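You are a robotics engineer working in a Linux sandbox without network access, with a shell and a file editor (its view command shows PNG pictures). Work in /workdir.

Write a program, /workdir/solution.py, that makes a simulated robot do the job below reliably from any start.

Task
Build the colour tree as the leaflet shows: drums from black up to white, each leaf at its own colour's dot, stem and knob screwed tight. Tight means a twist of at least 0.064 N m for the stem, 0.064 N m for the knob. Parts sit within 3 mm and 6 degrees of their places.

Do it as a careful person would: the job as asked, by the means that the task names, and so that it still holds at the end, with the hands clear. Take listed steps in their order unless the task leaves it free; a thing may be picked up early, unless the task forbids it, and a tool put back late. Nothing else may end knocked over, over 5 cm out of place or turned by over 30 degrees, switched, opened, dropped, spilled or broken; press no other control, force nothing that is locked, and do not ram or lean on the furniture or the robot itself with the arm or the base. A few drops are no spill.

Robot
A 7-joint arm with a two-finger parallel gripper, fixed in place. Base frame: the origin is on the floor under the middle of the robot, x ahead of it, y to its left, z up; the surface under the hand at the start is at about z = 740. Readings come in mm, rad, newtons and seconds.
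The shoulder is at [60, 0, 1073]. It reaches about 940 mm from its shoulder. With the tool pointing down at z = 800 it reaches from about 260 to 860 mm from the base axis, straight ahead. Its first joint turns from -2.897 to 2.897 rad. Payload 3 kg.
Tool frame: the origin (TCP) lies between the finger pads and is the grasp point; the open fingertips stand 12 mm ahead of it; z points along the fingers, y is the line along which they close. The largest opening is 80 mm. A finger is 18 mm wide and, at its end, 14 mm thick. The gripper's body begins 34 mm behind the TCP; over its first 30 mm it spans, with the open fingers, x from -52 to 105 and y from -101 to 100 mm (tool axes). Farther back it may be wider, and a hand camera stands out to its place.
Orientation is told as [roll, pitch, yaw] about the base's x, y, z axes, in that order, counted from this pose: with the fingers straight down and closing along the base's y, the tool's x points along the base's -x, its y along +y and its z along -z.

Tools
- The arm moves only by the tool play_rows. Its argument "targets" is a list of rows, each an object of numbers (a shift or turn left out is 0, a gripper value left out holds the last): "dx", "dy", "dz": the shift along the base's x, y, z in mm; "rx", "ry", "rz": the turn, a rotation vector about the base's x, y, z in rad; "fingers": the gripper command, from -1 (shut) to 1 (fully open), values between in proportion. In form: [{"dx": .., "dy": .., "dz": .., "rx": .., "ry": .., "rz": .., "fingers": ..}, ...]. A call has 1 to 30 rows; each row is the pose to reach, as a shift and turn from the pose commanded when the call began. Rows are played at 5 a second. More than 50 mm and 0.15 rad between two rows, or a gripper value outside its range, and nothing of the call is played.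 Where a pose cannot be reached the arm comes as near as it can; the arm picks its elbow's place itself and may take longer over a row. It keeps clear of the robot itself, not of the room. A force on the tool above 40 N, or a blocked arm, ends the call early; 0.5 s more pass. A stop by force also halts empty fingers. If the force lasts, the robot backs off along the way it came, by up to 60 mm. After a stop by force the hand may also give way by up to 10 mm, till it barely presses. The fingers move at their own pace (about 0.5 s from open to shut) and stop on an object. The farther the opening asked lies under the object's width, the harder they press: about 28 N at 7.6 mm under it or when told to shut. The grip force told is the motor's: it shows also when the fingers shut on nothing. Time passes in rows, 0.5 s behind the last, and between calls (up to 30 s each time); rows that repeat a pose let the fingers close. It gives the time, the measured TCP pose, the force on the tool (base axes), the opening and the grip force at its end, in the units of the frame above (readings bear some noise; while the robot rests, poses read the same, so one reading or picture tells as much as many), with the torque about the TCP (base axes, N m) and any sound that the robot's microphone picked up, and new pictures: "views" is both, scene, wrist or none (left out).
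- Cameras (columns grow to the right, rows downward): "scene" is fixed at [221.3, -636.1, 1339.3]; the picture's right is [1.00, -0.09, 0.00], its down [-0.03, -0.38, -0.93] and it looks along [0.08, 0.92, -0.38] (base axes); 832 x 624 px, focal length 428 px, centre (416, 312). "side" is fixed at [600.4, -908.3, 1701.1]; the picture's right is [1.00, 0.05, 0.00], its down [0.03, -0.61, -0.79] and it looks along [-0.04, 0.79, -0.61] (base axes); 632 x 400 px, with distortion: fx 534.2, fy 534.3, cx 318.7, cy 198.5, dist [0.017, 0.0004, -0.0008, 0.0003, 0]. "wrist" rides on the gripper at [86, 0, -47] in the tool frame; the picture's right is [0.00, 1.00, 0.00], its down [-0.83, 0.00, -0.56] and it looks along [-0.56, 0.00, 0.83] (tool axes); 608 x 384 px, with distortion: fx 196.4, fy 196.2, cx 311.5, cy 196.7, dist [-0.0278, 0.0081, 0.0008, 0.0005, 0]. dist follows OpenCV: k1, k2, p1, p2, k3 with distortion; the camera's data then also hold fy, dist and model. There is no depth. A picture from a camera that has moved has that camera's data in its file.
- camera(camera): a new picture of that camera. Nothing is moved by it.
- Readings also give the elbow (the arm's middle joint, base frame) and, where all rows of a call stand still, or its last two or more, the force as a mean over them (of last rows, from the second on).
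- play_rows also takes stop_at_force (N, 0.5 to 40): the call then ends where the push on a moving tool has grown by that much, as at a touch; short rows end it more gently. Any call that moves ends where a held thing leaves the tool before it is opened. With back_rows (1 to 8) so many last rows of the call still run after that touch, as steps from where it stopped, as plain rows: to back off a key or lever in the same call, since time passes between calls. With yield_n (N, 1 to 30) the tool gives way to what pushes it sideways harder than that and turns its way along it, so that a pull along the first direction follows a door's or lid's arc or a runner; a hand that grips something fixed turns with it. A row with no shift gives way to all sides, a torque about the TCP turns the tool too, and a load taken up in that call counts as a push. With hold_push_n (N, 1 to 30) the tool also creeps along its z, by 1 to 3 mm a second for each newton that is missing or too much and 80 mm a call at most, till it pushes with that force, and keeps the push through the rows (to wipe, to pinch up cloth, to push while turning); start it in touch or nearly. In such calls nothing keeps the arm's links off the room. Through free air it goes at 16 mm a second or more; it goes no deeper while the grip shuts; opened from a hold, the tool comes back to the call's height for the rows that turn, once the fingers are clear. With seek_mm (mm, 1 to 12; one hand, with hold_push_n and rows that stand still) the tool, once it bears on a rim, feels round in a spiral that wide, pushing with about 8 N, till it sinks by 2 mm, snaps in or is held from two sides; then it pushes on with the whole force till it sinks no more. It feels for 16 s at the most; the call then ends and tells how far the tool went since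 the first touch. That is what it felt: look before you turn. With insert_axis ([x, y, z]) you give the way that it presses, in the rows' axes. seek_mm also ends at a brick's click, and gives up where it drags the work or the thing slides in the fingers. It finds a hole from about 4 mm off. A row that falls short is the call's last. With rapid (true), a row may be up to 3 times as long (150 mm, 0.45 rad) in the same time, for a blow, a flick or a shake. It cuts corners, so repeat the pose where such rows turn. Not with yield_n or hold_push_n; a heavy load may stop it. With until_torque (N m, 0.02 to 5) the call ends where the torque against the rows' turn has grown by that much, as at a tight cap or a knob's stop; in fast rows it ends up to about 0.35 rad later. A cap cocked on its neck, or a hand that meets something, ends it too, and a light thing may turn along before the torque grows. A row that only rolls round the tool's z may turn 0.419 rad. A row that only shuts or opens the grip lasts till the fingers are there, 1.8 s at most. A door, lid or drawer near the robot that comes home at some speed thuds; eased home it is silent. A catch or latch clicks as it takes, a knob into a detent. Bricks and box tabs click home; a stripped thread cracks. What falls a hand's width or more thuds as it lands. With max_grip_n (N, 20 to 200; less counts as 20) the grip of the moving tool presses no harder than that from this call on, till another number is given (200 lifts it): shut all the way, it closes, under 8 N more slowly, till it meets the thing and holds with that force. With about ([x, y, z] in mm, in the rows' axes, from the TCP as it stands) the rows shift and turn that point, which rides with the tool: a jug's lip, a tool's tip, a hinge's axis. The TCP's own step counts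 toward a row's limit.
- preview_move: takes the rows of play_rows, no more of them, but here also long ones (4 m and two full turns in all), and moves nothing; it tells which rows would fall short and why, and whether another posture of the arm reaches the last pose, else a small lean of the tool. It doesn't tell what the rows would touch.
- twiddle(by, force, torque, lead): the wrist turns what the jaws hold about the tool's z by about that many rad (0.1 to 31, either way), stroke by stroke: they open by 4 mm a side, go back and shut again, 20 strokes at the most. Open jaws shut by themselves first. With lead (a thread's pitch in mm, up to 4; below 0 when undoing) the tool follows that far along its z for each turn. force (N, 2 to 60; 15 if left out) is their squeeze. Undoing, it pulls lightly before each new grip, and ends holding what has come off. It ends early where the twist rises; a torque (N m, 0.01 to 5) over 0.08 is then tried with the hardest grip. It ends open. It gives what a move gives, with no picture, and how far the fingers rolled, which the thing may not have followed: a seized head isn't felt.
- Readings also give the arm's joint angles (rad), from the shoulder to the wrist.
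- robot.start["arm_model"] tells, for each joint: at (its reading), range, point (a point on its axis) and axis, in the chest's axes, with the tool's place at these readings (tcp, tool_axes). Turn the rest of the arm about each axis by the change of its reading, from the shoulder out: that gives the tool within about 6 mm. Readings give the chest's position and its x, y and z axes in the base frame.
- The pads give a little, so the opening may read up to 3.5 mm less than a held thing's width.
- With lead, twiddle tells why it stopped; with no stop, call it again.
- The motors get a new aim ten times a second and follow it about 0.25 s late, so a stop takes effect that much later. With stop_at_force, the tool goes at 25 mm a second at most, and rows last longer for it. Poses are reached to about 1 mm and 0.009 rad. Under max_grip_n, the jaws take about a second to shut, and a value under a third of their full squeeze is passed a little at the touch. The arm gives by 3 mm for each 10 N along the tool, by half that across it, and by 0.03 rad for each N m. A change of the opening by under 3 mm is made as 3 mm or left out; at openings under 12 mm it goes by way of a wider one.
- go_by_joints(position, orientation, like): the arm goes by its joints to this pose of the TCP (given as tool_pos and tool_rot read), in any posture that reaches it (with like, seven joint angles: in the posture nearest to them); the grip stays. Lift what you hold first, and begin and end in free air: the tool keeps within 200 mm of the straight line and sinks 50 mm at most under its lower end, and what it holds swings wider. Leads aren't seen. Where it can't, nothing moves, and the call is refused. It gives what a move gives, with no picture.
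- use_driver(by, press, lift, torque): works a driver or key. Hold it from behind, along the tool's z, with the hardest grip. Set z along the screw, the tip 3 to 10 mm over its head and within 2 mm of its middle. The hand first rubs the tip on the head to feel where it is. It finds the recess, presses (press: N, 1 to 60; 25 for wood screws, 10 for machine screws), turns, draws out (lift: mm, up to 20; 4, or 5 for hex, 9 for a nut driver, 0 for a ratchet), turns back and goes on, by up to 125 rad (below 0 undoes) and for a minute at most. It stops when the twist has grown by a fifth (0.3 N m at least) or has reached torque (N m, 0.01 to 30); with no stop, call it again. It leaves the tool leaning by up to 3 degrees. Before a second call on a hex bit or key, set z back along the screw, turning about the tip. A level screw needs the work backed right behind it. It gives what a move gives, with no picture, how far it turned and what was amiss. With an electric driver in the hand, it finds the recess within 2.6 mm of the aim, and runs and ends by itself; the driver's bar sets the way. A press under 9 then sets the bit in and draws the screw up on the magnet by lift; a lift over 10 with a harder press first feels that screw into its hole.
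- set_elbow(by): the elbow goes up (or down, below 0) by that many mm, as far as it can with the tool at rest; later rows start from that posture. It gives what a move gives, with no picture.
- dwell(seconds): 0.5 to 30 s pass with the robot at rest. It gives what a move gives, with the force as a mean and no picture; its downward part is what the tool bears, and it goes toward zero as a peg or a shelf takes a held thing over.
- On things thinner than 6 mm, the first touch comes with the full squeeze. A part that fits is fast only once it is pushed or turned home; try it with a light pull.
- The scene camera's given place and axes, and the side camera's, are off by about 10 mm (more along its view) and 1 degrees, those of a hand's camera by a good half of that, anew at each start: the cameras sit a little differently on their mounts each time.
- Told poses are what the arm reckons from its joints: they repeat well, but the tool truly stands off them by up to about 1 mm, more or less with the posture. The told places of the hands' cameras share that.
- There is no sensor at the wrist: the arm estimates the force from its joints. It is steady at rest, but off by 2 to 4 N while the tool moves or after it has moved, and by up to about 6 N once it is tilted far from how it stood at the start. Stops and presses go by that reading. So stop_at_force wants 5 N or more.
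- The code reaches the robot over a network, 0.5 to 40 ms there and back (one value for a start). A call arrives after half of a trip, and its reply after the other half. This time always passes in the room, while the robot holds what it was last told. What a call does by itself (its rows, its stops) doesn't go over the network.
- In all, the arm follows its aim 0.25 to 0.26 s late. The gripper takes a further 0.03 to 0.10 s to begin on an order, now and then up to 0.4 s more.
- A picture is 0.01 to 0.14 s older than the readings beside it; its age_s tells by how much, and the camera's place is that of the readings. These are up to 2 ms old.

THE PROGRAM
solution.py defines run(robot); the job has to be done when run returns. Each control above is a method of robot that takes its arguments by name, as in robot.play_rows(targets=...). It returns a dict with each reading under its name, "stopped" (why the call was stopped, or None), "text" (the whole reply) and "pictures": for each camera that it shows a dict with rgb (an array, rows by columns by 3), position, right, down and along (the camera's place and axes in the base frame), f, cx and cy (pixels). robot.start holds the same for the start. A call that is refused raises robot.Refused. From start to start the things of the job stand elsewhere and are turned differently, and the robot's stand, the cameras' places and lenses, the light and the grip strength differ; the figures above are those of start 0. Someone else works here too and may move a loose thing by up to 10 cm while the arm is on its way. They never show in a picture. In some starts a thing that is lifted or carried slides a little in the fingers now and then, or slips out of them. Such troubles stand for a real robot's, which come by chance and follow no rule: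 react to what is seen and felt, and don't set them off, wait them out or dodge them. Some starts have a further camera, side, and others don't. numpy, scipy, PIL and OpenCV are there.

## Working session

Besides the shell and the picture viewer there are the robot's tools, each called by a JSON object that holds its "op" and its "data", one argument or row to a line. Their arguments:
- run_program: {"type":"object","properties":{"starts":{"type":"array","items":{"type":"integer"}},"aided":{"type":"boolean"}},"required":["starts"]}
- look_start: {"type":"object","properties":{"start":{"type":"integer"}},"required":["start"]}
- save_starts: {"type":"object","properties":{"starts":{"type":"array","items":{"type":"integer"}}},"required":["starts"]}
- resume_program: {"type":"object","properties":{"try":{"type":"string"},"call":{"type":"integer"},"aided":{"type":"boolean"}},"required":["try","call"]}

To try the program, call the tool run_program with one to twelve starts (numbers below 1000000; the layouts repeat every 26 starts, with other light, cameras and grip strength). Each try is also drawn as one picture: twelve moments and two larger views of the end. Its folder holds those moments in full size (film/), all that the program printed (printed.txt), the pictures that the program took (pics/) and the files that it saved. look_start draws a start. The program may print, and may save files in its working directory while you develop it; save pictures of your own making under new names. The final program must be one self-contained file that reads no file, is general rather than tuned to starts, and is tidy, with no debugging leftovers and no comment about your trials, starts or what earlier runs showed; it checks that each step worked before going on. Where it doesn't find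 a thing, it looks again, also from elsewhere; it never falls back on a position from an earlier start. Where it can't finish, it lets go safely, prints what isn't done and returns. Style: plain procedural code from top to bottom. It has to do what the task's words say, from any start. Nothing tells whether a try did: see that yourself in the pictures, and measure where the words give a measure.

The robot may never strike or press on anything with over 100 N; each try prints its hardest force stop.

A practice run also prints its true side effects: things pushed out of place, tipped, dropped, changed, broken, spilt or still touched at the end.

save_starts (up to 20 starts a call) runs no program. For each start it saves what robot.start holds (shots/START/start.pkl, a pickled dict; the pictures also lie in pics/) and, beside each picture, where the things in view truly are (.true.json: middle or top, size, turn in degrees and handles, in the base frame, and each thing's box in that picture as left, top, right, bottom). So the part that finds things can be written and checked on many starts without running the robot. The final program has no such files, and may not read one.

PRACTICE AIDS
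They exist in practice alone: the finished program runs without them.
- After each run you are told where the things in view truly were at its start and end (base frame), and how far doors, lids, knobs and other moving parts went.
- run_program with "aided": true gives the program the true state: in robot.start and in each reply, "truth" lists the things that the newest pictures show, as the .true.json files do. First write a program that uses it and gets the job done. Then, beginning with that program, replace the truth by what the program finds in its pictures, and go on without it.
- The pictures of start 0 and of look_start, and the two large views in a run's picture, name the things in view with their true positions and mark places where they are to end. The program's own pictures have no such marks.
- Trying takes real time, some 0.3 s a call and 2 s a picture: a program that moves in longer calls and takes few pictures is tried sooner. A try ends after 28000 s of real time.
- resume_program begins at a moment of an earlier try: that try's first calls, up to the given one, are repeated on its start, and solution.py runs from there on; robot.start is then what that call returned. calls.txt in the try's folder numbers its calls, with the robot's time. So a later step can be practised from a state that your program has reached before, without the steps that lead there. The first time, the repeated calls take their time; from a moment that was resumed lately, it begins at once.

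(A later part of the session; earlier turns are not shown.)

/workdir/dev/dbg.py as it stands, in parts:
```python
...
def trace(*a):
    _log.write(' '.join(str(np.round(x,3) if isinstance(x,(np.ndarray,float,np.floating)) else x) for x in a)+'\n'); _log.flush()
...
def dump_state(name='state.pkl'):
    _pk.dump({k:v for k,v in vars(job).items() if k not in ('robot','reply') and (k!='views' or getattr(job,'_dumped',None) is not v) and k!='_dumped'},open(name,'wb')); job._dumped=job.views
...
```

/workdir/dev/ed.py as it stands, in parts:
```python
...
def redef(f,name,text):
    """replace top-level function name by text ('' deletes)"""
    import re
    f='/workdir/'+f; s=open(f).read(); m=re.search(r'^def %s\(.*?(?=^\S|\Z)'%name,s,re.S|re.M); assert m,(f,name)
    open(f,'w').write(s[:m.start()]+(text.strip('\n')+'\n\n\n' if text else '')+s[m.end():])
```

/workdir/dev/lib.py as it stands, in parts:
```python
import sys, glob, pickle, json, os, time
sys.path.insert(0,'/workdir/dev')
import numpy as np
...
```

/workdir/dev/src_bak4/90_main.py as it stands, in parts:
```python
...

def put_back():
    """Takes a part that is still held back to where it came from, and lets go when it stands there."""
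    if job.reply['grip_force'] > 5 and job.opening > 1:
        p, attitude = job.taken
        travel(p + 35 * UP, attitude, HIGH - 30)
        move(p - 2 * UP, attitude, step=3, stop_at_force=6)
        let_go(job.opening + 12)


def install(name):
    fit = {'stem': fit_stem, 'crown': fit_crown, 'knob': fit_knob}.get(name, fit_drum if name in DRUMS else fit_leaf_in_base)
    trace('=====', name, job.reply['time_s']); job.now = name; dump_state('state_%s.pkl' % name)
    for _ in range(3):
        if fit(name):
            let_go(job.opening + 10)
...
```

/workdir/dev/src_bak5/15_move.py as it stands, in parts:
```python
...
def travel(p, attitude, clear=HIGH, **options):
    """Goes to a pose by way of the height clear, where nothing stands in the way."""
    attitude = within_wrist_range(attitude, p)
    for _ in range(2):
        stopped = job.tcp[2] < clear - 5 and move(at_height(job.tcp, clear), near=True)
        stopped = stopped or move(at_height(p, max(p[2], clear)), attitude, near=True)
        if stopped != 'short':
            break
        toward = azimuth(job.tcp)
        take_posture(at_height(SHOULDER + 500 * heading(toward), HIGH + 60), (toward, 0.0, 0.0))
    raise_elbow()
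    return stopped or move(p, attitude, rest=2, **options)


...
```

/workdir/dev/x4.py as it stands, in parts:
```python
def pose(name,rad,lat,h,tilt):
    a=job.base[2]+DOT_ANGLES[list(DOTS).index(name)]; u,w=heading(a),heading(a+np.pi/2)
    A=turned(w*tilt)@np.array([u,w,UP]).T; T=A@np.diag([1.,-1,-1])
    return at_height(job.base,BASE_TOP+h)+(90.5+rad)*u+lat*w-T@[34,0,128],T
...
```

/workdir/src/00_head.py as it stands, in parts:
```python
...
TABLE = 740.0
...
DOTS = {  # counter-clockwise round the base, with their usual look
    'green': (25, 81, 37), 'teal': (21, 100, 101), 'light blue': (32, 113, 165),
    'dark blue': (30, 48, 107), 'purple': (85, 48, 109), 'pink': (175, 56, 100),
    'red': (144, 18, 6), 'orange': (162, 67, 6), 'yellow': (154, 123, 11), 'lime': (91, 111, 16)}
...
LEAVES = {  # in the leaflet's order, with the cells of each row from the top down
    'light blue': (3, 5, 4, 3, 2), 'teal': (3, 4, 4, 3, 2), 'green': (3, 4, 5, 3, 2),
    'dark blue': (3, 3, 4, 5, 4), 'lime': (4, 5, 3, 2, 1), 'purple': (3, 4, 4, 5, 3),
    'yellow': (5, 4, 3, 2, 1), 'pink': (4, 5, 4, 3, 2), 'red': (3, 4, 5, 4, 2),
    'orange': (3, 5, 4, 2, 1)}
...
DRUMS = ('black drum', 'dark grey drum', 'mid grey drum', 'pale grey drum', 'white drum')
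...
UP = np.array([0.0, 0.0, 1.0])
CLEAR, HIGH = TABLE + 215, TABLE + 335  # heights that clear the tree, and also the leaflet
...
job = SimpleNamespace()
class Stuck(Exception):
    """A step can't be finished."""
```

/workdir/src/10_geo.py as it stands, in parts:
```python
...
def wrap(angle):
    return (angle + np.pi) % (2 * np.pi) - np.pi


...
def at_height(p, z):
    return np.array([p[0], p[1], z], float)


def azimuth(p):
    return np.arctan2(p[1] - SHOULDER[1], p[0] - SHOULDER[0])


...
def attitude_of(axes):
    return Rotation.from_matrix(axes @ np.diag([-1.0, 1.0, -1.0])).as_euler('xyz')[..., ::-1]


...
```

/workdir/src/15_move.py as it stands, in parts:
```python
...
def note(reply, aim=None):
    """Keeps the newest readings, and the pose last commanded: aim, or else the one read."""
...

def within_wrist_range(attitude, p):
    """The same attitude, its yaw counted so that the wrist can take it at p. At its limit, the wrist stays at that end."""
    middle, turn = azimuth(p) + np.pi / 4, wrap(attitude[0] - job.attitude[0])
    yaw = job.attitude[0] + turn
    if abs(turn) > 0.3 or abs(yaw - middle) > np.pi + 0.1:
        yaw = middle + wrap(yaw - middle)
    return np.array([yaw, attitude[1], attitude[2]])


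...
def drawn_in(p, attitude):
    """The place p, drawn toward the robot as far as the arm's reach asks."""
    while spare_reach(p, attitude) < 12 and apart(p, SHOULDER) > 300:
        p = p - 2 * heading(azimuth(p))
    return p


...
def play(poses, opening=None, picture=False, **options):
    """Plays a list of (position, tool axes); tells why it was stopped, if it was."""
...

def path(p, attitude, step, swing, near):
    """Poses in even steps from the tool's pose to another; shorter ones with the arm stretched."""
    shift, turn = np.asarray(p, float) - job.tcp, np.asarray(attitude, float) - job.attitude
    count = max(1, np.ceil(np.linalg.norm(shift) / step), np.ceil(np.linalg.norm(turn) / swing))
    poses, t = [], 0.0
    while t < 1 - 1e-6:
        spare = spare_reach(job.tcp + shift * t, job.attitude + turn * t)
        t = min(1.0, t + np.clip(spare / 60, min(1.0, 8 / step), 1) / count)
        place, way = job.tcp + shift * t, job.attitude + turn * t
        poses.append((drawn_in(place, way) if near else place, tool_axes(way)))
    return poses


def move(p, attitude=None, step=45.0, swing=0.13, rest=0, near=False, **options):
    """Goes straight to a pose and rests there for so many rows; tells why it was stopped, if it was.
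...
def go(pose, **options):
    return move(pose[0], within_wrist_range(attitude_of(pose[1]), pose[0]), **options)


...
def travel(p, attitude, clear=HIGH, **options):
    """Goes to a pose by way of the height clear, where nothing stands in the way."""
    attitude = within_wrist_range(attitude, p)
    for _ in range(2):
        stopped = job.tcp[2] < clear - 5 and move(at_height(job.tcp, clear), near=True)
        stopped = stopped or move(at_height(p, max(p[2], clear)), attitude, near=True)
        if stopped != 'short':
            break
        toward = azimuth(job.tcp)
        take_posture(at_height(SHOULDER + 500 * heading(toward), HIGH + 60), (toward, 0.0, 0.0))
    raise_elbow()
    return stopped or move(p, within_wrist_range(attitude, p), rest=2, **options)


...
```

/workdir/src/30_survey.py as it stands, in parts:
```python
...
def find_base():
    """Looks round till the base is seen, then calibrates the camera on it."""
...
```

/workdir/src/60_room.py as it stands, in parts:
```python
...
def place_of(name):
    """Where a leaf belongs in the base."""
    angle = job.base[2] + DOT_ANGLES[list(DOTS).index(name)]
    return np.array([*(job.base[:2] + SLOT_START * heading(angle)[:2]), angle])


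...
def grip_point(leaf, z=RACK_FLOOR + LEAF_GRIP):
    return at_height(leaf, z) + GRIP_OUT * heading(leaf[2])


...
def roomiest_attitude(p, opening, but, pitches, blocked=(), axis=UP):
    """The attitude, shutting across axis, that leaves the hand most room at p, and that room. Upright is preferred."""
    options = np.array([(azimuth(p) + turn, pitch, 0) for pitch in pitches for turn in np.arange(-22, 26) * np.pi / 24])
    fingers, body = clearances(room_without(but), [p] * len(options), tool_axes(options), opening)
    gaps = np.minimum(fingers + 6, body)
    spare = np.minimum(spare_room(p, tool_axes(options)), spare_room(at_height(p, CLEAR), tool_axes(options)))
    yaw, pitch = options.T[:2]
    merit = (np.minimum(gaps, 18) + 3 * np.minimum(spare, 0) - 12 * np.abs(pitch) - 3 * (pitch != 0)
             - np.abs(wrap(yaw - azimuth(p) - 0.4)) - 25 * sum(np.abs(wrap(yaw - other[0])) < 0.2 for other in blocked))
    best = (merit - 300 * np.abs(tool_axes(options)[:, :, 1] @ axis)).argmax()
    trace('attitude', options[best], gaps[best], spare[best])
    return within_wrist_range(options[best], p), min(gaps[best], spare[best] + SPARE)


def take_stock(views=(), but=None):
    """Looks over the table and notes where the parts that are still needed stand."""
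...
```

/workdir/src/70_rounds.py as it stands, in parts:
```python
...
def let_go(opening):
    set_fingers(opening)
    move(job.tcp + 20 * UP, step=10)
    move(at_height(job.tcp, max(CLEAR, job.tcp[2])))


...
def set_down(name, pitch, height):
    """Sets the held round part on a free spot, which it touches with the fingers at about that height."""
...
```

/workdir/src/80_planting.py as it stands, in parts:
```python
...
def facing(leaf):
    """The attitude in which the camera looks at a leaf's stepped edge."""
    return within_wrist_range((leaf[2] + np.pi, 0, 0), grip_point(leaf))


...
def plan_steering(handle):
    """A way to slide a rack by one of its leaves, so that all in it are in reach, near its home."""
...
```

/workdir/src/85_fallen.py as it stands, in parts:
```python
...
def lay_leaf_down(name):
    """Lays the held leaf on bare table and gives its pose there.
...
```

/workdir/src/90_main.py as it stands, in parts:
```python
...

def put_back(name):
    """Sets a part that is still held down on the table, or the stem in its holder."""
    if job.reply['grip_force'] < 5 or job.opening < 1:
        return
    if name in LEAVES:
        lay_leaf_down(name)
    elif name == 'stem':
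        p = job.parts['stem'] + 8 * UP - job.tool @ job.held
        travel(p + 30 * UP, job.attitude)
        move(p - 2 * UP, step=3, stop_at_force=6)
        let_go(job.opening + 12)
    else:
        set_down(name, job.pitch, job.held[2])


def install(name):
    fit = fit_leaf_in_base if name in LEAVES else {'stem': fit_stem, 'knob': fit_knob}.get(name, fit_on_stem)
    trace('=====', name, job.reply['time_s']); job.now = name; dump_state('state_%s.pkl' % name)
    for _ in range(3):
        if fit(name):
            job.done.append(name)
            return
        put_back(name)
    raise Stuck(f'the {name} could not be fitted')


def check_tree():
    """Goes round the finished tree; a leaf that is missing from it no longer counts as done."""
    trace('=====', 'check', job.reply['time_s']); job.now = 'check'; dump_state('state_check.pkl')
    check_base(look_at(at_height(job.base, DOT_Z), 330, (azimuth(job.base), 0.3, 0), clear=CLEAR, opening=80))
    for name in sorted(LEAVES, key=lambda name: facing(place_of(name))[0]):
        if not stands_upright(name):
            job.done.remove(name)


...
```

```bash
cd /workdir && cat src/80_planting.py
```

```text
# ---------------------------------------------------------------- handling the leaves

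def facing(leaf):
    """The attitude in which the camera looks at a leaf's stepped edge."""
    return within_wrist_range((leaf[2] + np.pi, 0, 0), grip_point(leaf))


def sight_leaf(name, leaf, floor=RACK_FLOOR):
    """A standing leaf's place from a look at its edge, or None if it doesn't stand near there."""
    for _ in range(3):
        p = grip_point(leaf, floor + LEAF_GRIP + 51)
        view = look_from(p, facing(leaf), clear=CLEAR, opening=30)
        if apart(job.tcp, p) > 25:
            return None
        pose, sides = fit_leaf(view, name, leaf_pose(leaf, floor))
        leaf, before = standing(pose), leaf
        trace('leaf', name, leaf, leaf - before, sides, colour_name(view, name, pose, LEAVES))
        if sides < 0.3 or colour_name(view, name, pose, rack_of(name)) != name:
            return None
        if apart(leaf, before) < 4 and abs(wrap(leaf[2] - before[2])) < 0.04:
            return leaf
    return None


def grip_standing_leaf(leaf, floor):
    """Shuts the fingers on a standing leaf's faces; job.held is then its pose in the tool's frame."""
    p = grip_point(leaf, floor + LEAF_GRIP)
    move(p + 32 * UP, facing(leaf), opening=17)
    if not move(p, facing(leaf), step=5, rest=2, stop_at_force=8):
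        set_fingers(0)
        job.held = ((leaf_pose(leaf, floor)[0] - job.tcp) @ job.tool * [1, 0, 1], FACE_GRIP)
        if holding(2 * LEAF_HALF):
            return True
    let_go(17)
    return False


def grip_leaf(name):
    """Grips a leaf in its slot of the rack; tells whether it stood there and is held."""
    leaf = sight_leaf(name, job.slots[name])
    if leaf is not None:
        job.slots[name] = leaf
    return leaf is not None and grip_standing_leaf(leaf, RACK_FLOOR)


def lift_leaf(width=2 * LEAF_HALF):
    """Lifts the gripped leaf clear of its neighbours; tells whether it is still held."""
    move(job.aim[0] + 28 * UP, step=8)
    move(job.tcp + 120 * UP, step=20, near=True)
    return job.opening > max(1, width - 5)


def move_rack(name, leaf):
    """Notes that the named leaf has that pose now, and that its rack has gone with it."""
    job.slots.update({other: rack_slot(leaf, number) for other, number in rack_of(name).items()})


def rack_paths(start, plans, pivots):
    """Poses of a gripped leaf's middle as it turns its rack about pivots and drives it, by turns."""
    poses = [np.tile(start, (len(plans), 1))]
    for stage in range(3):
        turn, share, drive = plans[:, 3 * stage:3 * stage + 3].T
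        x, y, angle = poses[-1].T
        pivot = pivots * np.clip(share, 0, 1)
        for t in (0.25, 0.5, 0.75, 1):
            new = angle + t * turn
            poses.append(np.stack([x + pivot * (np.sin(new) - np.sin(angle)),
                                   y + pivot * (np.cos(angle) - np.cos(new)), new], 1))
        x, y, angle = poses[-1].T
        poses += [np.stack([x - t * drive * np.sin(angle), y + t * drive * np.cos(angle), angle], 1)
                  for t in (1 / 3, 2 / 3, 1)]
    return np.stack(poses, 1)


def plan_steering(handle):
    """A way to slide a rack by one of its leaves, so that all in it are in reach, near its home."""
    rack = rack_of(handle)
    middle = RACK_PITCH * (min(rack.values()) + max(rack.values())) / 2
    start, home = ([*grip_point(leaf)[:2], leaf[2]] for leaf in (job.slots[handle], job.home[handle]))
    left = RACK_PITCH * np.array([number for name, number in rack.items() if name not in job.done])
    points = np.unique(np.round(obstacles([*rack, 'rack']) / [8, 8, 1]) * [8, 8, 1], axis=0)
    points = points[(np.linalg.norm(points[:, :2] - start[:2], axis=1) < 300) & (points[:, 2] < STACK_TOP - 30)]
    weights = np.where(points[:, 2] < BASE_TOP - 1, 1.0, 6.0)

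    def cost(plans):
        paths = rack_paths(start, plans, middle)
        places, along, across = paths * [1, 1, 0], heading(paths[..., 2]), heading(paths[..., 2] + np.pi / 2)
        centres = places + middle * across
        gaps = np.maximum(np.abs(along @ points.T - np.sum(centres * along, 2)[..., None]) - 44,
                          np.abs(across @ points.T - np.sum(centres * across, 2)[..., None]) - 96)
        contact = (np.maximum(5 - gaps, 0) * weights).max(2)
        reach = np.linalg.norm((places - SHOULDER)[..., :2], axis=2).max(1)
        ends = np.linalg.norm((places[:, -1:] + left[:, None] * across[:, -1:] - SHOULDER)[..., :2], axis=2).max(1)
        away = np.linalg.norm(centres[:, -1] - at_height(home, 0) - middle * heading(home[2] + np.pi / 2), axis=1)
        length = np.linalg.norm(np.diff(paths, axis=1) * [1, 1, 95], axis=2).sum(1)
        return (contact.max(1) + contact.mean(1) + 5 * np.maximum(reach - 790, 0) + 5 * np.maximum(ends - 776, 0)
                + 0.3 * np.hypot(away, 95 * wrap(paths[:, -1, 2] - home[2])) + 0.04 * length)

    spread = np.tile([0.5, 0.6, 50], 3)
    plans = np.tile([0, 0.5, 0], 3) + np.random.default_rng(1).normal(size=(1500, 9)) * spread
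    plan = evolve(cost, plans, 0.45 * spread, 27)
    trace('plan', handle, plan, cost(plan[None]))
    return rack_paths(start, plan[None], middle)[0]


def steer_rack(handle):
    """Slides a rack over the table by one of its leaves."""
    if not grip_leaf(handle):
        return False
    z, yaw, angle = job.aim[0][2], facing(job.slots[handle])[0], job.slots[handle][2]
    for x, y, new in plan_steering(handle)[1:]:
        if move(np.array([x, y, z]), (yaw + new - angle, 0, 0), step=6, swing=0.05, stop_at_force=15):
            break
    angle = job.attitude[0] + np.pi
    move_rack(handle, np.array([*(job.tcp - GRIP_OUT * heading(angle))[:2], angle]))
    let_go(17)
    return True


def pick_leaf(name):
    """Draws a leaf out of its rack. A rack out of reach is first slid nearer, and later back."""
    def spare(other):
        return spare_reach(grip_point(job.slots[other]), facing(job.slots[other]))

    returned = False
    for _ in range(6):
        if name not in job.slots:
            take_stock()
            continue
        mates = [other for other in rack_of(name) if other not in job.done]
        astray = apart(job.slots[name], job.home[name]) > 20 or abs(wrap(job.slots[name][2] - job.home[name][2])) > 0.2
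        if spare(name) < SPARE:
            going = steer_rack(max(mates, key=spare))
        elif mates == [name] and astray and not returned:
            going = returned = steer_rack(name)
        elif grip_leaf(name) and lift_leaf():
            return
        else:
            going = False
        if not going:
            before = job.slots[name]
            take_stock(but=name)
            if apart(before, job.slots[name]) < 15:
                if not (spare(name) >= SPARE and grip_leaf(name) and lift_leaf()):
                    recover_leaf(name)
                return
    raise Stuck(f'the {name} leaf could not be picked up')


def leaf_in_hand():
    return job.tcp + job.tool @ job.held[0], job.tool @ job.held[1]


def over_slot(name, height, outward=0.0, sideways=0.0, tilt=0.0):
    """The tool's pose that has the held leaf's corner so far from the outer end of its slot's mouth."""
    corner, axes = leaf_pose(place_of(name), BASE_TOP + height, tilt)
    tool = axes @ job.held[1].T
    return corner + outward * heading(place_of(name)[2]) + sideways * axes[:, 1] - tool @ job.held[0], tool


def corner_depth():
    return BASE_TOP - leaf_in_hand()[0][2]


def steepest_tilt(name):
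    """How far the held leaf can be tilted outward over its slot within the arm's reach."""
    for tilt in (0.15, 0.12):
        p, tool = over_slot(name, 5, 5, 0, tilt)
        if spare_reach(p, attitude_of(tool)) > 15:
            return tilt
    return 0.09


def feel_corner(name):
    """Touches the base beside the slot with the held leaf's corner, in case it has slid in the fingers."""
    tilt = steepest_tilt(name)
    if go(over_slot(name, 70, 12, 8), step=30) or go(over_slot(name, 30, 5, 8, tilt), step=15, swing=0.05):
        return False
    if not go(over_slot(name, -8, 5, 8, tilt), step=4, stop_at_force=6) or not holding(2 * LEAF_HALF):
        return False
    trace('slid', name, -corner_depth())
    job.held = (job.held[0] + corner_depth() * UP @ job.tool, job.held[1])
    return not go(over_slot(name, 4, 5, 8, tilt), step=4)


def slip_into_slot(name, sweep, inset):
    """Sweeps the tilted leaf's corner across its slot till it drops in, then rights the leaf and seats it."""
    tilt = steepest_tilt(name)
    go(over_slot(name, 3, -inset, 0, tilt), step=4, rest=1)
    zigzag = zip(np.linspace(0.5, -2.5, 13), np.sin(np.arange(13) * np.pi / 4) * sweep)
    play([over_slot(name, height, -inset, side, tilt) for height, side in zigzag])
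    play([over_slot(name, height, -inset, 0, tilt) for height in (-3.5, -4.5, -5.5, -6.5)], stop_at_force=6)
    trace('probe', name, corner_depth(), job.reply['ft_force'])
    if corner_depth() < 4.5:
        return False
    play([over_slot(name, -6, 1.2, 0, t) for t in np.r_[tilt, np.linspace(tilt, 0, 8)]]
         + [over_slot(name, height, 0.5) for height in (-8, -10, -12, -14, -16, -17)], stop_at_force=8)
    trace('seat', name, corner_depth(), job.reply['ft_force'], job.attitude[1:])
    return corner_depth() > 12 and holding(2 * LEAF_HALF)


def stands_upright(name):
    """Checks a leaf in the base by a look at its edge. In doubt the fingers feel for it, which also rights it."""
    place = place_of(name)
    p, across = grip_point(place, SLOT_FLOOR + LEAF_HEIGHT + 3), heading(place[2] + np.pi / 2)
    for _ in range(3):
        view = look_from(p + 33 * UP, facing(place), clear=CLEAR, opening=30)
        pose, sides = fit_leaf_sideways(view, name, leaf_pose(place, SLOT_FLOOR), 8.0)
        lean = (grip_point(standing(pose)) - p) @ across
        trace('placed', name, lean, sides, colour_name(view, name, pose, LEAVES))
        if sides > 0.25 and abs(lean) < 2:
            break
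        p_near = p + 4 * heading(place[2])
        move(p_near + 0.5 * lean * across + 16 * UP, facing(place), opening=17)
        move(p_near + 0.5 * lean * across, facing(place), step=5, stop_at_force=6)
        move(p_near, facing(place), rest=2)
        if set_fingers(0) < 1:
            return False
        let_go(LOOSE_GRIP)
    return True


def fit_leaf_in_base(name):
    pick_leaf(name)
    for sweep, inset in ((2, 1.8), (2.5, 4), (3, 9), (3.5, 14)):
        p, tool = over_slot(name, 175, 12, 8)
        attitude = attitude_of(tool)
        if travel(drawn_in(p, attitude), attitude, p[2], picture=True) or not holding(2 * LEAF_HALF):
            return False
        check_base(snapshot())
        if feel_corner(name) and slip_into_slot(name, sweep, inset):
            let_go(LOOSE_GRIP)
            return stands_upright(name)
        move(job.tcp + 18 * UP, step=5)
        if not holding(2 * LEAF_HALF):
            return False
        go(over_slot(name, 50, 10), step=15, swing=0.05)
    return False
```

```bash
cd /workdir && cat src/85_fallen.py; cat dev/dbg.py; cat mk.sh sm.sh
```

```text
# ---------------------------------------------------------------- picking up a fallen leaf
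# A grip is the tool's pose in the leaf's frame, with the width that the fingers shut on.

def on_leaf(name, points):
    x, z = points[..., 0], points[..., 2]
    return sum((x >= left) & (x < right) & (z >= bottom) & (z < top) for left, bottom, right, top in leaf_boxes(name)) > 0


def leaf_points(name, step):
    """Points spread evenly over a leaf's middle plane."""
    x, z = np.meshgrid(np.arange(step / 2 - FOOT_LENGTH, CELL, step), np.arange(step / 2, LEAF_HEIGHT, step))
    points = np.stack([x, 0 * x, z], -1)
    return points[on_leaf(name, points)]


def leaf_rim(name):
    """Points along a leaf's outline, and the outward way at each."""
    points, ways = [], []
    for left, bottom, right, top in leaf_boxes(name):
        for x in np.arange(left + CELL / 6, right, CELL / 3):
            points, ways = points + [(x, 0, bottom), (x, 0, top)], ways + [(0, 0, -1), (0, 0, 1)]
        for z in np.arange(bottom + 3, top, 6):
            points, ways = points + [(left, 0, z), (right, 0, z)], ways + [(-1, 0, 0), (1, 0, 0)]
    points, ways = np.array(points), np.array(ways, float)
    outer = ~on_leaf(name, points + ways)
    return points[outer], ways[outer]


def leaf_evidence(view, name):
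    """For each pixel 1 where it has the leaf's colour, 0 where something may hide the leaf, else -1."""
    hue, saturation = hue_and_saturation(view.rgb)
    own = likeness(name, hue, saturation, 0.19).astype(np.float32)
    other = np.max([likeness(key, hue, saturation) for key in LEAVES if key != name], 0)
    pixels = np.stack(np.meshgrid(*map(np.arange, own.shape[::-1])), -1)
    rays = np.concatenate([(pixels - view.centre) / view.focal, np.ones_like(pixels[..., :1])], -1)
    place, axes = camera_pose(view)
    seen = cv2.erode(in_sight(view, place + 300 * rays @ axes).astype(np.uint8), np.ones((3, 3)), borderValue=0)
    return blurred(seen * np.minimum(2 * own - 1 + 0.8 * other * (1 - own), 1), 0.8)


def leaf_coloured_places(views, name):
    """The places that most views show in a leaf's colour, the likeliest first."""
    grid = level_grid(at_height(job.base, TABLE), 560, 7.0)
    grid = grid + np.arange(2, 170, 14)[:, None, None, None] * UP
    volume = np.array([blurred(layer, 2) for layer in colour_volume(views, grid, [name])[0]])
    plan = volume.max(0)
    peaks = (plan == cv2.dilate(plan, np.ones((21, 21)))) & (plan > 0.5 * plan.max())
    places = np.take_along_axis(grid, volume.argmax(0)[None, ..., None], 0)[0]
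    return places[peaks][np.argsort(-plan[peaks])[:3]]


def fit_loose_leaf(views, name, middle):
    """The pose near middle in which a leaf best fits its colour in the views, and how clearly its outline shows."""
    evidence = [leaf_evidence(view, name) for view in views]
    layered = [np.dstack([image, np.log(view.rgb + 12)]) for view, image in zip(views, evidence)]
    inner, (rim, ways) = leaf_points(name, 12.0), leaf_rim(name)
    centre = inner.mean(0)

    def area_cost(trials):
        axes = turned(trials[:, 3:])
        spots = trials[:, None, :3] + (inner - centre) @ np.swapaxes(axes, 1, 2)
        total = 0.3 * np.maximum(TABLE - spots[..., 2].min(1), 0)
        for view, image in zip(views, evidence):
            ray = (view.place - trials[:, :3]) / np.linalg.norm(view.place - middle)
            size = np.abs(np.sum(ray * axes[:, :, 1], 1)) / np.linalg.norm(ray, axis=1) ** 3 + 0.06
            total = total - size * sample(image, project(view, spots)).mean(1)
        return total

    def rim_cost(trials, sharpness=3.0):
        axes = turned(trials[:, 3:])
        total = 0
        for view, image in zip(views, layered):
            rays = (view.place - trials[:, None, :3]) @ axes + centre - rim
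            edge = rim - centre - np.sign(rays[..., 1] * np.sum(rays * ways, 2))[..., None] * [0, LEAF_HALF, 0]
            inside, outside = (sample(image, project(view, trials[:, None, :3] + (edge + out * ways) @ np.swapaxes(axes, 1, 2)))
                               for out in (-1.4, 1.7))
            step = np.linalg.norm((inside - outside)[..., 1:], axis=2)
            total = total + ((outside - inside)[..., 0] - sharpness * step / (step + 0.25)).mean(1) / len(views)
        return total

    spread = np.array([8, 8, 8, 0.2, 0.2, 0.2])
    trials = np.c_[middle + np.random.default_rng(1).normal(size=(5000, 3)) * 14, Rotation.random(5000, 1).as_rotvec()]
    first = evolve(area_cost, trials, spread, 10)
    flips = [np.r_[first[:3], turn_between(np.eye(3), turned(first[3:]) @ turned([0, angle, 0]) * [side, side, 1])]
             for angle in np.arange(4) * np.pi / 2 for side in (-1, 1)]
    fits = np.array([evolve(area_cost, np.tile(flip, (30, 1)), 0.7 * spread, 14) for flip in flips])
    fits = np.array([evolve(rim_cost, np.tile(fit, (30, 1)), 0.2 * spread, 18) for fit in fits[np.argsort(area_cost(fits))[:2]]])
    trace('fit', -rim_cost(fits), -area_cost(fits))
    best = fits[np.argmin(rim_cost(fits) + area_cost(fits) / len(views))]
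    return (best[:3] - turned(best[3:]) @ centre, turned(best[3:])), -rim_cost(best[None], 0)[0]


def edge_grip(name, row, slant, depth=0.0, way=1):
    """A grip on both ends of a row. At no slant the fingers point at the leaf's face; they reach through it and depth more."""
    left, bottom, right, top = leaf_boxes(name)[row]
    along, closing = np.array([0, np.cos(slant), -np.sin(slant)]), np.array([way, 0.0, 0.0])
    short = max(0, 9 * abs(along[1]) + 9 * abs(along[2]) - LEAF_HALF - depth)
    pad = np.array([(left + right) / 2, -short * np.sign(along[1]), (bottom + top) / 2])
    return pad - 3 * along, np.array([np.cross(closing, along), closing, along]).T, right - left


def all_grips(name):
    """The grips on a leaf's edges and faces that the leaf itself leaves room for, with their holds from 0 to 1."""
    boxes, points = leaf_boxes(name), leaf_points(name, 1.7)
    grips = [edge_grip(name, row, slant, depth, way) for row in range(6) if boxes[row, 2] <= 0
             for slant in np.arange(24) * np.pi / 12 for depth in (0, 3, 8) for way in (-1, 1)]
    rim = {(x, 0, z) for left, bottom, right, top in boxes for x in np.arange(left, right + 1, CELL) for z in (bottom, top)}
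    grips += [(np.array(p) - back * axes[:, 2], axes, 2 * LEAF_HALF) for p in rim for back in (4, -4)
              for axes in (turned([0, angle, 0]) * [way, way, 1] for angle in np.arange(16) * np.pi / 8 for way in (-1, 1))]
    usable = []
    for p, axes, width in grips:
        x, y, z = ((points - p) @ axes).T
        past = (np.abs(x) < 11) & (z < 14) & (np.abs(y) > width / 2)
        padded = (np.abs(x) < 9) & (z < 12) & (z > -6) & (np.abs(y) > width / 2 - 2.1)
        if not past.any() and z[(x > -55) & (x < 110)].min() > -27 and padded.sum() >= (40 if width < 5 else 3):
            usable.append((p, axes, width, min(1, padded.sum() / (90 if width < 5 else 20))))
    return usable


def opening_for(width):
    return min(80, width + 12)


def fingertip_height(places, tools, opening):
    return places[:, 2] + 12 * tools[:, 2, 2] - 9 * np.abs(tools[:, 2, 0]) - (opening / 2 + 12) * np.abs(tools[:, 2, 1])


def ease(room, places, tools, opening):
    """For each pose, how many mm the hand has to spare, up to 8; what the hand or the arm lacks counts against it."""
    fingers, body = np.min([clearances(room, places - back * tools[:, :, 2], tools, opening) for back in (0, 15)], 0)
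    tips = fingertip_height(places, tools, opening) - TABLE
    gaps = np.array([fingers + 2, tips + 6, body, spare_room(places, tools) / 2])
    return np.clip(gaps.min(0), 0, 8) + 2 * np.minimum(gaps, 0).sum(0)


def best_grip(name, pose, blocked):
    """The grip on a loose leaf that has the most room and hold, or None."""
    room, weight, best = room_without([name]), leaf_points(name, 8.5).mean(0), (-np.inf, None)
    grips = [grip for grip in all_grips(name) if (pose[1] @ grip[1])[2, 2] < -0.6]
    for width in {grip[2] for grip in grips}:
        alike = [grip for grip in grips if grip[2] == width]
        p, axes, _, hold = map(np.array, zip(*alike))
        places, tools = placed(pose, p), pose[1] @ axes
        gaps = ease(room, places, tools, opening_for(width))
        merit = gaps + 5 * hold - 6 * tools[:, 2, 2] - 0.04 * np.linalg.norm(p - weight, axis=1)
        merit -= 8 * sum(np.linalg.norm(places - other, axis=1) < 12 for other in blocked)
        merit[gaps < -12] = -np.inf
        best = max(best, (merit.max(), alike[merit.argmax()]), key=lambda option: option[0])
    trace('grip', best[0], best[1] and (best[1][0], attitude_of(pose[1] @ best[1][1]), best[1][2:]))
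    return best[1]


def take_loose_leaf(pose, grip):
    """Grips a loose leaf and lifts it; job.held is then its pose in the tool's frame."""
    p, tool, width = placed(pose, grip[0]), pose[1] @ grip[1], grip[2]
    attitude = within_wrist_range(attitude_of(tool), p)
    before = p - 15 * tool[:, 2]
    stopped = travel(drawn_in(at_height(before, max(CLEAR, p[2] + 50)), attitude), attitude, opening=opening_for(width))
    stopped = stopped or move(before + 25 * UP, attitude, step=20) or move(before, attitude, step=5, stop_at_force=8)
    stopped = stopped or move(p - 4 * tool[:, 2], attitude, step=3, stop_at_force=6)
    if not stopped and move(p + 2 * tool[:, 2], attitude, step=1, rest=1, stop_at_force=5):
        move(job.tcp - 0.4 * tool[:, 2], attitude)
    trace('reached', job.tcp - p, job.reply['ft_force'])
    if np.linalg.norm(job.tcp - p) < 4:
        set_fingers(0)
        job.held = (pose[0] - job.tcp) @ job.tool, job.tool.T @ pose[1]
        trace('gripped', job.opening, width)
        if holding(width) and lift_leaf(width):
            return True
    let_go(opening_for(width))
    return False


def flat_axes(toward, face):
    """The axes of a leaf that lies with its top toward that angle, on one face (1) or the other (-1)."""
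    return np.array([np.cross(face * UP, heading(toward)), face * UP, heading(toward)]).T


def resting_places(name, over_edge):
    """Places for a flat leaf's middle with the bare table that it leaves round it, for each way its top may point."""
    grid = level_grid(at_height(job.base, TABLE), 700, 5.0)
    taken = blurred(covered(job.views, grid), 1) > 0.42
    edge, angle = table_edge()
    if over_edge:
        taken &= (grid - edge) @ heading(angle) > 15
        sides = np.r_[-560:-200:10, 210:570:10][:, None] * heading(angle + np.pi / 2)
        spots, ways = edge + sides + (LEAF_HEIGHT / 2 - OVERHANG) * heading(angle), [angle + np.pi]
        spots = spots[np.linalg.norm((spots - 300 * heading(angle))[:, :2], axis=1) > 380]
    else:
        spots, ways = grid[::4, ::4].reshape(-1, 3), np.arange(12) * np.pi / 6
        spots = spots[np.abs(np.linalg.norm((spots - SHOULDER)[:, :2], axis=1) - 560) < 180]
    bare = sample(distance_transform_edt(~taken).astype(np.float32) * 5, (spots - grid[0, 0])[:, :2] / 5)
    bare = np.minimum(bare, room_without([name]).query(spots + 4 * UP)[0])
    best = np.flatnonzero(bare > min(115, bare.max() - 10))
    return spots[best[::1 + len(best) // 40]], ways


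def lay_leaf_down(name):
    """Lays the held leaf on bare table and gives its pose there.

    If the grip lets it be laid flat, its top is left out over the table's edge.
    Otherwise it is stood aslant and left to fall flat.
    """
    width, points = job.opening, leaf_points(name, 4.25)
    over_edge = abs(job.held[1][2, 1]) > 0.72
    room, (spots, ways), options = room_without([name]), resting_places(name, over_edge), []
    for flat in (flat_axes(way, face) for way in ways for face in (-1, 1)):
        corners = spots + LEAF_HALF * UP - flat @ [-FOOT_LENGTH / 2, 0, LEAF_HEIGHT / 2]
        pointing = flat @ job.held[1][2]
        hinge = flat @ points[np.argmax(points @ job.held[1][2])]
        for steepest in (0.8,) if over_edge else (0.8, 0.35):
            slant = max(0, np.arccos(-pointing[2]) - steepest)
            turn = turned(slant * heading(np.arctan2(pointing[0], -pointing[1])))
            tools = np.tile(turn @ flat @ job.held[1].T, (len(spots), 1, 1))
            places = corners + hinge - turn @ hinge - tools @ job.held[0]
            places[:, 2] += np.maximum(TABLE - fingertip_height(places, tools, width), 0)
            merit = ease(room, places, tools, opening_for(width)) - 3 * slant - 100 * (slant > 1.3)
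            merit += 0.03 * np.minimum(spare_reach(places, attitude_of(tools)), 150)
            if over_edge:
                side = np.tile(flat @ FACE_GRIP, (len(spots), 1, 1))
                merit += np.minimum(spare_room(corners + flat @ [0, 0, LEAF_GRIP] + SIDE_LIFT * UP, side) - 15, 0)
            k = merit.argmax()
            options.append((merit[k], (places[k], tools[k]), (corners[k], flat)))
    merit, (p, tool), pose = max(options, key=lambda option: option[0])
    trace('lay', merit, over_edge, p, attitude_of(tool))
    if not travel(p + 35 * UP, attitude_of(tool)) and not move(p + 6 * UP, step=5, stop_at_force=8):
        move(p - 4 * UP, step=1, stop_at_force=5)
    let_go(min(80, width + 30))
    return pose


def sight_flat_leaf(name, pose):
    """A flat leaf's pose from a close look at its outline, or None if it doesn't lie near that pose."""
    rim, ways = leaf_rim(name)
    points, ways = placed(pose, rim), ways @ pose[1].T
    middle = points.mean(0)
    view = look_at(middle, 200, (azimuth(middle), 0.25, 0), clear=CLEAR, opening=80)
    points[:, 2] = np.where(dot(view.place - points, ways) > 0, TABLE, TABLE + 2 * LEAF_HALF)
    ticks = np.arange(-20, 20, 0.2)
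    strength = edge_strength(view, points, ways, ticks)
    effects = np.c_[ways[:, :2], np.cross(points - middle, ways)[:, 2]]

    def sharpness(trials, outside=0.0):
        columns = (trials @ effects.T + outside - ticks[0]) / 0.2
        return map_coordinates(strength, [np.broadcast_to(np.arange(len(ways)), columns.shape), columns], order=1).mean(1)

    spread = np.array([4, 4, 0.04])
    fit = evolve(lambda trials: -sharpness(trials), np.random.default_rng(1).normal(size=(3000, 3)) * spread, 0.2 * spread, 18)
    score = sharpness(fit[None])[0] - sharpness(fit[None], 4.0)[0]
    turn = turned(fit[2] * UP)
    pose = middle + at_height(fit, 0) + turn @ (pose[0] - middle), turn @ pose[1]
    trace('flat', placed(pose, [8.5 * max(LEAVES[name] + (4,)) - 68, 0, 66.5]), fit, score)
    return pose if score > 0.1 else None


def overhangs(pose):
    """Whether a flat leaf's top stands out over the table's edge so that the fingers can take it."""
    edge, angle = table_edge()
    top = placed(pose, [GRIP_OUT - FOOT_LENGTH, 0, LEAF_HEIGHT])
    square = pose[1][:, 2] @ heading(angle) < -0.98 and abs(pose[1][2, 1]) > 0.9999
    return square and (edge - top) @ heading(angle) > OVERHANG - 8


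def swing_down(top, p, tool):
    """Poses from fingers down at top to a pose with the hand level, turning it about the forearm."""
    t = np.linspace(0, 1, 24)[:, None]
    down = tool_axes([azimuth(top) - wrist_angles(p[None], tool[None])[2][0], 0, 0])
    return list(zip(top + t * (p - top), turned(t * turn_between(down, tool)) @ down))


def take_from_side(pose):
    """Takes an overhanging leaf by its faces, and turns it upright."""
    p, tool = placed(pose, [GRIP_OUT - FOOT_LENGTH, 0, LEAF_GRIP]), pose[1] @ FACE_GRIP
    outside = p - 45 * tool[:, 2]
    swing = swing_down(at_height(p + 60 * tool[:, 2], HIGH), p + 20 * tool[:, 2] + SIDE_LIFT * UP, tool)
    if travel(swing[0][0], attitude_of(swing[0][1]), opening=30) or play(swing):
        return False
    attitude = job.attitude + wrap(attitude_of(tool) - job.attitude)
    stopped = move(outside + 70 * UP, attitude) or move(outside, attitude, step=20, rest=1)
    if not stopped and not move(p + 0.5 * UP, attitude, step=5, rest=2, stop_at_force=8):
        set_fingers(0)
        job.held = ((pose[0] - job.tcp) @ job.tool * [1, 0, 1], FACE_GRIP)
        trace('side', job.tcp - p, job.opening, job.reply['joint angles'])
    if holding(2 * LEAF_HALF):
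        move(job.aim[0] + 20 * UP, attitude, step=8)
    elif not stopped:
        move(outside, attitude, opening=30, step=10)
        move(outside + 70 * UP, attitude)
    move(swing[-1][0], attitude, step=25)
    play(swing[::-1])
    return holding(2 * LEAF_HALF)


def another_leaf_at(name, pose):
    """Whether most of a leaf at that pose would lie within another one that stands where it should."""
    points = placed(pose, leaf_points(name, 8.5))
    for other in job.slots.keys() - {name}:
        corner, axes = known_pose(other)
        local = (points - corner) @ axes
        if np.mean(on_leaf(other, local) & (np.abs(local[:, 1]) < 5)) > 0.5:
            return True
    return False


def find_loose_leaf(name, places):
    """Looks at each place from all round; gives the pose in which the leaf shows most clearly, or None."""
    best = (0.1, None)
    for middle in places:
        pose, clearness = fit_loose_leaf(look_all_round(middle), name, middle)
        trace('loose', name, placed(pose, [8.5 * max(LEAVES[name] + (4,)) - 68, 0, 66.5]), 'tilt', np.degrees(np.arccos(pose[1][2, 2])), 'yaw', np.degrees(standing(pose)[2]), clearness)
        if not another_leaf_at(name, pose):
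            best = max(best, (clearness, pose), key=lambda option: option[0])
        if best[0] > 0.25:
            break
    pose, points = best[1], leaf_points(name, 8.5)
    if pose and np.abs(placed(pose, points)[:, 2] - TABLE - LEAF_HALF).max() < 7:
        axes = flat_axes(np.arctan2(pose[1][1, 2], pose[1][0, 2]), np.sign(pose[1][2, 1]))
        corner = at_height(placed(pose, points.mean(0)), TABLE + LEAF_HALF) - axes @ points.mean(0)
        return sight_flat_leaf(name, (corner, axes)) or pose
    return pose


def recover_leaf(name):
    """Finds a leaf that is not in its slot of the rack, and gets it into the usual grip.

    A fallen leaf is taken however it can be, laid with its top over the table's edge, and taken anew.
    """
    places, blocked, pose = leaf_coloured_places(job.views, name), [], None
    for _ in range(10):
        pose = pose or find_loose_leaf(name, places)
        if pose is None:
            take_stock(but=name)
            pose = find_loose_leaf(name, leaf_coloured_places(job.views, name))
        if pose is None:
            raise Stuck(f'the {name} leaf was not found')
        places = [placed(pose, leaf_points(name, 8.5).mean(0))]
        if pose[1][2, 2] > 0.996 and min(abs(pose[0][2] - floor) for floor in (RACK_FLOOR, SLOT_FLOOR)) < 4:
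            floor = SLOT_FLOOR if apart(pose[0], job.base) < BASE_RADIUS else RACK_FLOOR
            leaf = sight_leaf(name, standing(pose), floor)
            if leaf is not None and grip_standing_leaf(leaf, floor) and lift_leaf():
                return
        if overhangs(pose) and not blocked:
            if take_from_side(pose):
                return
            blocked, pose = [pose[0]], None
            continue
        grip = best_grip(name, pose, blocked)
        if grip is None:
            raise Stuck(f'the {name} leaf lies where the hand cannot get at it')
        if take_loose_leaf(pose, grip):
            pose = lay_leaf_down(name)
            places, blocked = [placed(pose, leaf_points(name, 8.5).mean(0))], []
            pose = sight_flat_leaf(name, pose)
        else:
            blocked, pose = blocked + [placed(pose, grip[0])], None
    raise Stuck(f'the {name} leaf could not be picked up')


import pickle as _pk
np.set_printoptions(suppress=True, linewidth=200)
_log=open('log.txt','w')
def trace(*a):
    _log.write(' '.join(str(np.round(x,3) if isinstance(x,(np.ndarray,float,np.floating)) else x) for x in a)+'\n'); _log.flush()
_n=[0]
def keep(view):
    _n[0]+=1
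    d=dict(vars(view)); d['rgb']=view.rgb.astype(np.uint8); d['truth']=job.reply.get('truth'); d['mount']=job.mount; d['base']=getattr(job,'base',None)
    _pk.dump(d,open('view%03d.pkl'%_n[0],'wb')); trace('view',_n[0])
    for t in d['truth'] or []:
        if t['name'].replace(' colour leaf','').replace(' disc','')==getattr(job,'now',None):
            q=(np.array(t['centre'])-view.tcp)@view.tool
            if 'leaf' in t['name']: q=q+[68-t['size'][0]/2,0,66.5]
            trace('true',job.now,t['centre'],np.round(q,1),'tilt',t['tilt'],'yaw',t['yaw'],t['foot_top_z'])
def dump_state(name='state.pkl'):
    _pk.dump({k:v for k,v in vars(job).items() if k not in ('robot','reply') and (k!='views' or getattr(job,'_dumped',None) is not v) and k!='_dumped'},open(name,'wb')); job._dumped=job.views
def load_state(path,robot):
    vars(job).update(_pk.load(open(path,'rb'))); job.robot=robot; note(robot.start)
def brief(tag):
    t=[l for l in job.reply['text'].split('\n') if not l.startswith(('chest','elbow','joint','pictures','tool_rot'))]
    trace(tag,'|','; '.join(t))

def over(name,h,lat=0,rad=0):
    a=job.base[2]+DOT_ANGLES[list(DOTS).index(name)]
    p=at_height(job.base,BASE_TOP+128+h)+(SLOT_START+34+rad)*heading(a)+lat*heading(a+np.pi/2)
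    return p,within_wrist_range((a+np.pi,0,0),p)
def foot(name,x=0):
    p,a=over(name,0); F=np.array([heading(a[0]+np.pi),heading(a[0]-np.pi/2),UP])
    return F@(job.tcp+job.tool@[x,0,128]-(p-128*UP))
def tr(name):
    for t in job.reply.get('truth') or []:
        if t['name'].startswith(name): return t
def say(tag,name='light blue'):
    snapshot(); t=tr(name); print(tag, t and (t['centre'],t['tilt'],t['yaw'],t['foot_top_z']), 'open',job.opening,'tcp',job.tcp,'att',job.attitude.round(3))
    return t
def resume(robot):
    vars(job).update(_pk.loads(STATE)); job.robot=robot; note(robot.start)
#!/bin/bash
# mk.sh [experiment]  : builds solution.py with the debug helpers
cd /workdir; cat src/[0-9]*.py dev/dbg.py $1 > solution.py; python3 -m py_compile solution.py
#!/bin/bash
# sm.sh NNN : short summary of a batch
for r in runs/$1_*; do echo "$r: $(tail -n 3 $r/printed.txt | tr '\n' ' ' | cut -c1-200)"; python3 - $r <<'P'
import sys,re,numpy as np
L=open(sys.argv[1]+'/log.txt').read().split('\n'); out=[]; now=''; c={}
for l in L:
    if l.startswith('====='): now=l[6:].rsplit(' ',1)[0]; c={}
    for k,lim in (('felt',1),('probe',1),('stock',0),('plan',0),('short',0),('twiddle',3)):
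        if l.startswith(k) and now:
            c[k]=c.get(k,0)+1
            if c[k]>lim: out.append(f'{now}:{k}')
    if l.startswith('slid') and abs(float(l.split()[-1]))>1.6: out.append(f'{now}:slid{float(l.split()[-1]):.1f}')
    if 'left the tool' in l: out.append(f'{now}:LOST@'+re.findall(r'\[([^\]]*)\]',l)[0])
from itertools import groupby
print('   ',', '.join(k+(f'x{n}' if (n:=len(list(g)))>1 else '') for k,g in groupby(out)))
P
done
```

```bash
cd /workdir && cp -r src dev/src_bak6 && python3 - <<'E'
import sys
sys.path.insert(0,'/workdir/dev'); from ed import *
redef('src/15_move.py','within_wrist_range','''def within_wrist_range(attitude, p):
    """The same attitude, its yaw counted so that the wrist can take it at p."""
    middle = azimuth(p) + np.pi / 4
    return np.array([middle + wrap(attitude[0] - middle), attitude[1], attitude[2]])
''')
redef('src/15_move.py','move','''def move(p, attitude=None, step=45.0, swing=0.13, rest=0, far=False, **options):
    """Goes straight to a pose and rests there for so many rows; tells why it was stopped, if it was.

    With far, the hand may turn the long way round, and its way bends toward the robot where it is out of reach.
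    """
    attitude = job.attitude if attitude is None else np.asarray(attitude, float)
    if not far:
        attitude = job.attitude + wrap(attitude - job.attitude)
    for _ in range(4):
        poses = path(p, attitude, step, swing, far)
        stopped = play(poses + poses[-1:] * rest, **options)
        if stopped != 'short':
            break
        trace('short', [l for l in job.reply['text'].split('\\n') if 'reach' in l or 'joint a' in l])
        step, swing = step / 2, swing / 2
    return stopped
''')
sub('src/15_move.py','def path(p, attitude, step, swing, near):','def path(p, attitude, step, swing, far):')
sub('src/15_move.py','drawn_in(place, way) if near else place','drawn_in(place, way) if far else place')
sub('src/15_move.py','return move(pose[0], within_wrist_range(attitude_of(pose[1]), pose[0]), **options)','return move(pose[0], attitude_of(pose[1]), **options)')
sub('src/15_move.py','move(at_height(job.tcp, clear), near=True)','move(at_height(job.tcp, clear), far=True)')
sub('src/15_move.py','attitude, near=True)','attitude, far=True)')
sub('src/15_move.py','move(p, within_wrist_range(attitude, p), rest=2, **options)','move(p, attitude, rest=2, **options)')
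sub('src/60_room.py','return within_wrist_range(options[best], p), min','return options[best], min')
sub('src/80_planting.py','return within_wrist_range((leaf[2] + np.pi, 0, 0), grip_point(leaf))','return np.array([leaf[2] + np.pi, 0, 0])')
sub('src/80_planting.py','step=20, near=True)','step=20, far=True)')
sub('src/80_planting.py',"""    z, yaw, angle = job.aim[0][2], facing(job.slots[handle])[0], job.slots[handle][2]
    for x, y, new in plan_steering(handle)[1:]:
        if move(np.array([x, y, z]), (yaw + new - angle, 0, 0), step=6, swing=0.05, stop_at_force=15):""","""    z = job.aim[0][2]
    for stage in plan_steering(handle)[1:]:
        if move(at_height(stage, z), facing(stage), step=6, swing=0.05, stop_at_force=15):""")
sub('src/85_fallen.py','attitude = within_wrist_range(attitude_of(tool), p)','attitude = attitude_of(tool)')
sub('src/85_fallen.py','attitude = job.attitude + wrap(attitude_of(tool) - job.attitude)','attitude = attitude_of(tool)')
sub('src/90_main.py','for name in sorted(LEAVES, key=lambda name: facing(place_of(name))[0]):','for name in DOTS:')
E
grep -n "within_wrist_range\|near=" src/*.py; ./mk.sh ""
```

```text
src/15_move.py:15:def within_wrist_range(attitude, p):
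src/15_move.py:145:    attitude = within_wrist_range(attitude, p)
```

```bash
cd /workdir && python3 - <<'E'
import sys
sys.path.insert(0,'/workdir/dev'); from ed import *
redef('src/90_main.py','put_back','''def put_back():
    """Sets a part that is still held down on the table, or the stem in its holder."""
    if job.reply['grip_force'] < 5 or job.opening < 1:
        return
    if job.part in LEAVES:
        lay_leaf_down(job.part)
    elif job.part == 'stem':
        p = job.parts['stem'] + 8 * UP - job.tool @ job.held
        travel(p + 30 * UP, job.attitude)
        move(p - 2 * UP, step=3, stop_at_force=6)
        let_go(job.opening + 12)
    else:
        set_down(job.part, job.pitch, job.held[2])
''')
redef('src/90_main.py','install','''def install(name):
    fit = fit_leaf_in_base if name in LEAVES else {'stem': fit_stem, 'knob': fit_knob}.get(name, fit_on_stem)
    job.part = name
    trace('=====', name, job.reply['time_s']); job.now = name; dump_state('state_%s.pkl' % name)
    for _ in range(3):
        if fit(name):
            job.done.append(name)
            return
        put_back()
    raise Stuck(f'{name}: it could not be fitted')
''')
redef('src/90_main.py','run','''def withdraw():
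    """Puts down whatever is still held, and takes the hand clear of the table."""
    try:
        put_back()
    except Exception as trouble:
        print(f'Could not put the part back: {trouble}.')
        move(at_height(job.tcp, TABLE + 15), step=4, stop_at_force=6)
        let_go(min(80, job.opening + 12))
    move(at_height(job.tcp, max(HIGH, job.tcp[2])), far=True)


def run(robot):
    job.robot, job.mount, job.part = robot, np.zeros(7), None
    job.parts, job.lights, job.slots, job.home, job.done = {}, {}, {}, {}, []
    note(robot.start)
    steps = ['stem', *DRUMS, *LEAVES, 'crown', 'knob']
    try:
        take_stock(find_base())
        for name in steps:
            install(name)
        check_tree()
    except Exception as trouble:
        print(f'Stopped: {trouble}.')
        import traceback; trace(traceback.format_exc())
    withdraw()
    left = [name for name in steps if name not in job.done]
    print('Not done: ' + ', '.join(left) if left else 'The colour tree is built.')
''')
sub('src/90_main.py',"raise Stuck(f'{name}: it could not be fitted')","""raise Stuck(f"the {name}{' leaf' * (name in LEAVES)} could not be fitted")""")
E
./mk.sh ""; cat dev/chk.py dev/lean.py; df -h /workdir | tail -1
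```

```text
import sys,glob,pickle,numpy as np
np.set_printoptions(precision=1,suppress=True,linewidth=220)
for r in sorted(glob.glob(f'/workdir/runs/{sys.argv[1]}*')):
    fs=sorted(glob.glob(r+'/view*.pkl'))[-2:]
    T={}
    for f in fs:
        for t in pickle.load(open(f,'rb'))['truth'] or []: T[t['name']]=t
    d=[t['centre'][:2] for n,t in T.items() if ('drum' in n or 'crown' in n) and t['centre'][2]>770]
    if not d: continue
    c=np.mean(d,0); out=[]
    for n,t in T.items():
        if 'leaf' in n and 'leaflet' not in n:
            a=np.radians(t['yaw']); u=np.array([np.cos(a),np.sin(a)]); v=np.array([-u[1],u[0]]); p=np.array(t['centre'][:2])-c
            out.append((p@u-t['size'][0]/2,p@v,t['centre'][2]-817,t['tilt']))
    print(r[-11:],c,'spread',np.abs(np.array(d)-c).max()); print(np.array(out).T)
import sys,glob,pickle,numpy as np,re
names=['light blue','teal','green','dark blue','lime','purple','yellow','pink','red','orange']
for r in sorted(glob.glob(f'/workdir/runs/{sys.argv[1]}*')):
    now={};cur=''
    for l in open(r+'/log.txt'):
        if l.startswith('====='): cur=l[6:].rsplit(' ',1)[0]
        if l.startswith('view '): now[int(l.split()[1])]=cur
    S={n:[] for n in names}
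    for f in sorted(glob.glob(r+'/view*.pkl')):
        k=int(f[-7:-4])
        for t in pickle.load(open(f,'rb'))['truth'] or []:
            n=t['name'].replace(' colour leaf','')
            if n in S and t['centre'][2]==817 and (not S[n] or S[n][-1][0]!=t['tilt']): S[n].append((t['tilt'],'' if now[k]==n else now[k][:6]))
    print(r[-11:],' | '.join(n[:4]+' '+','.join(f'{a}{b and "@"+b}' for a,b in s) for n,s in S.items()))
/dev/vda        252G   13G   69G  16% /
```

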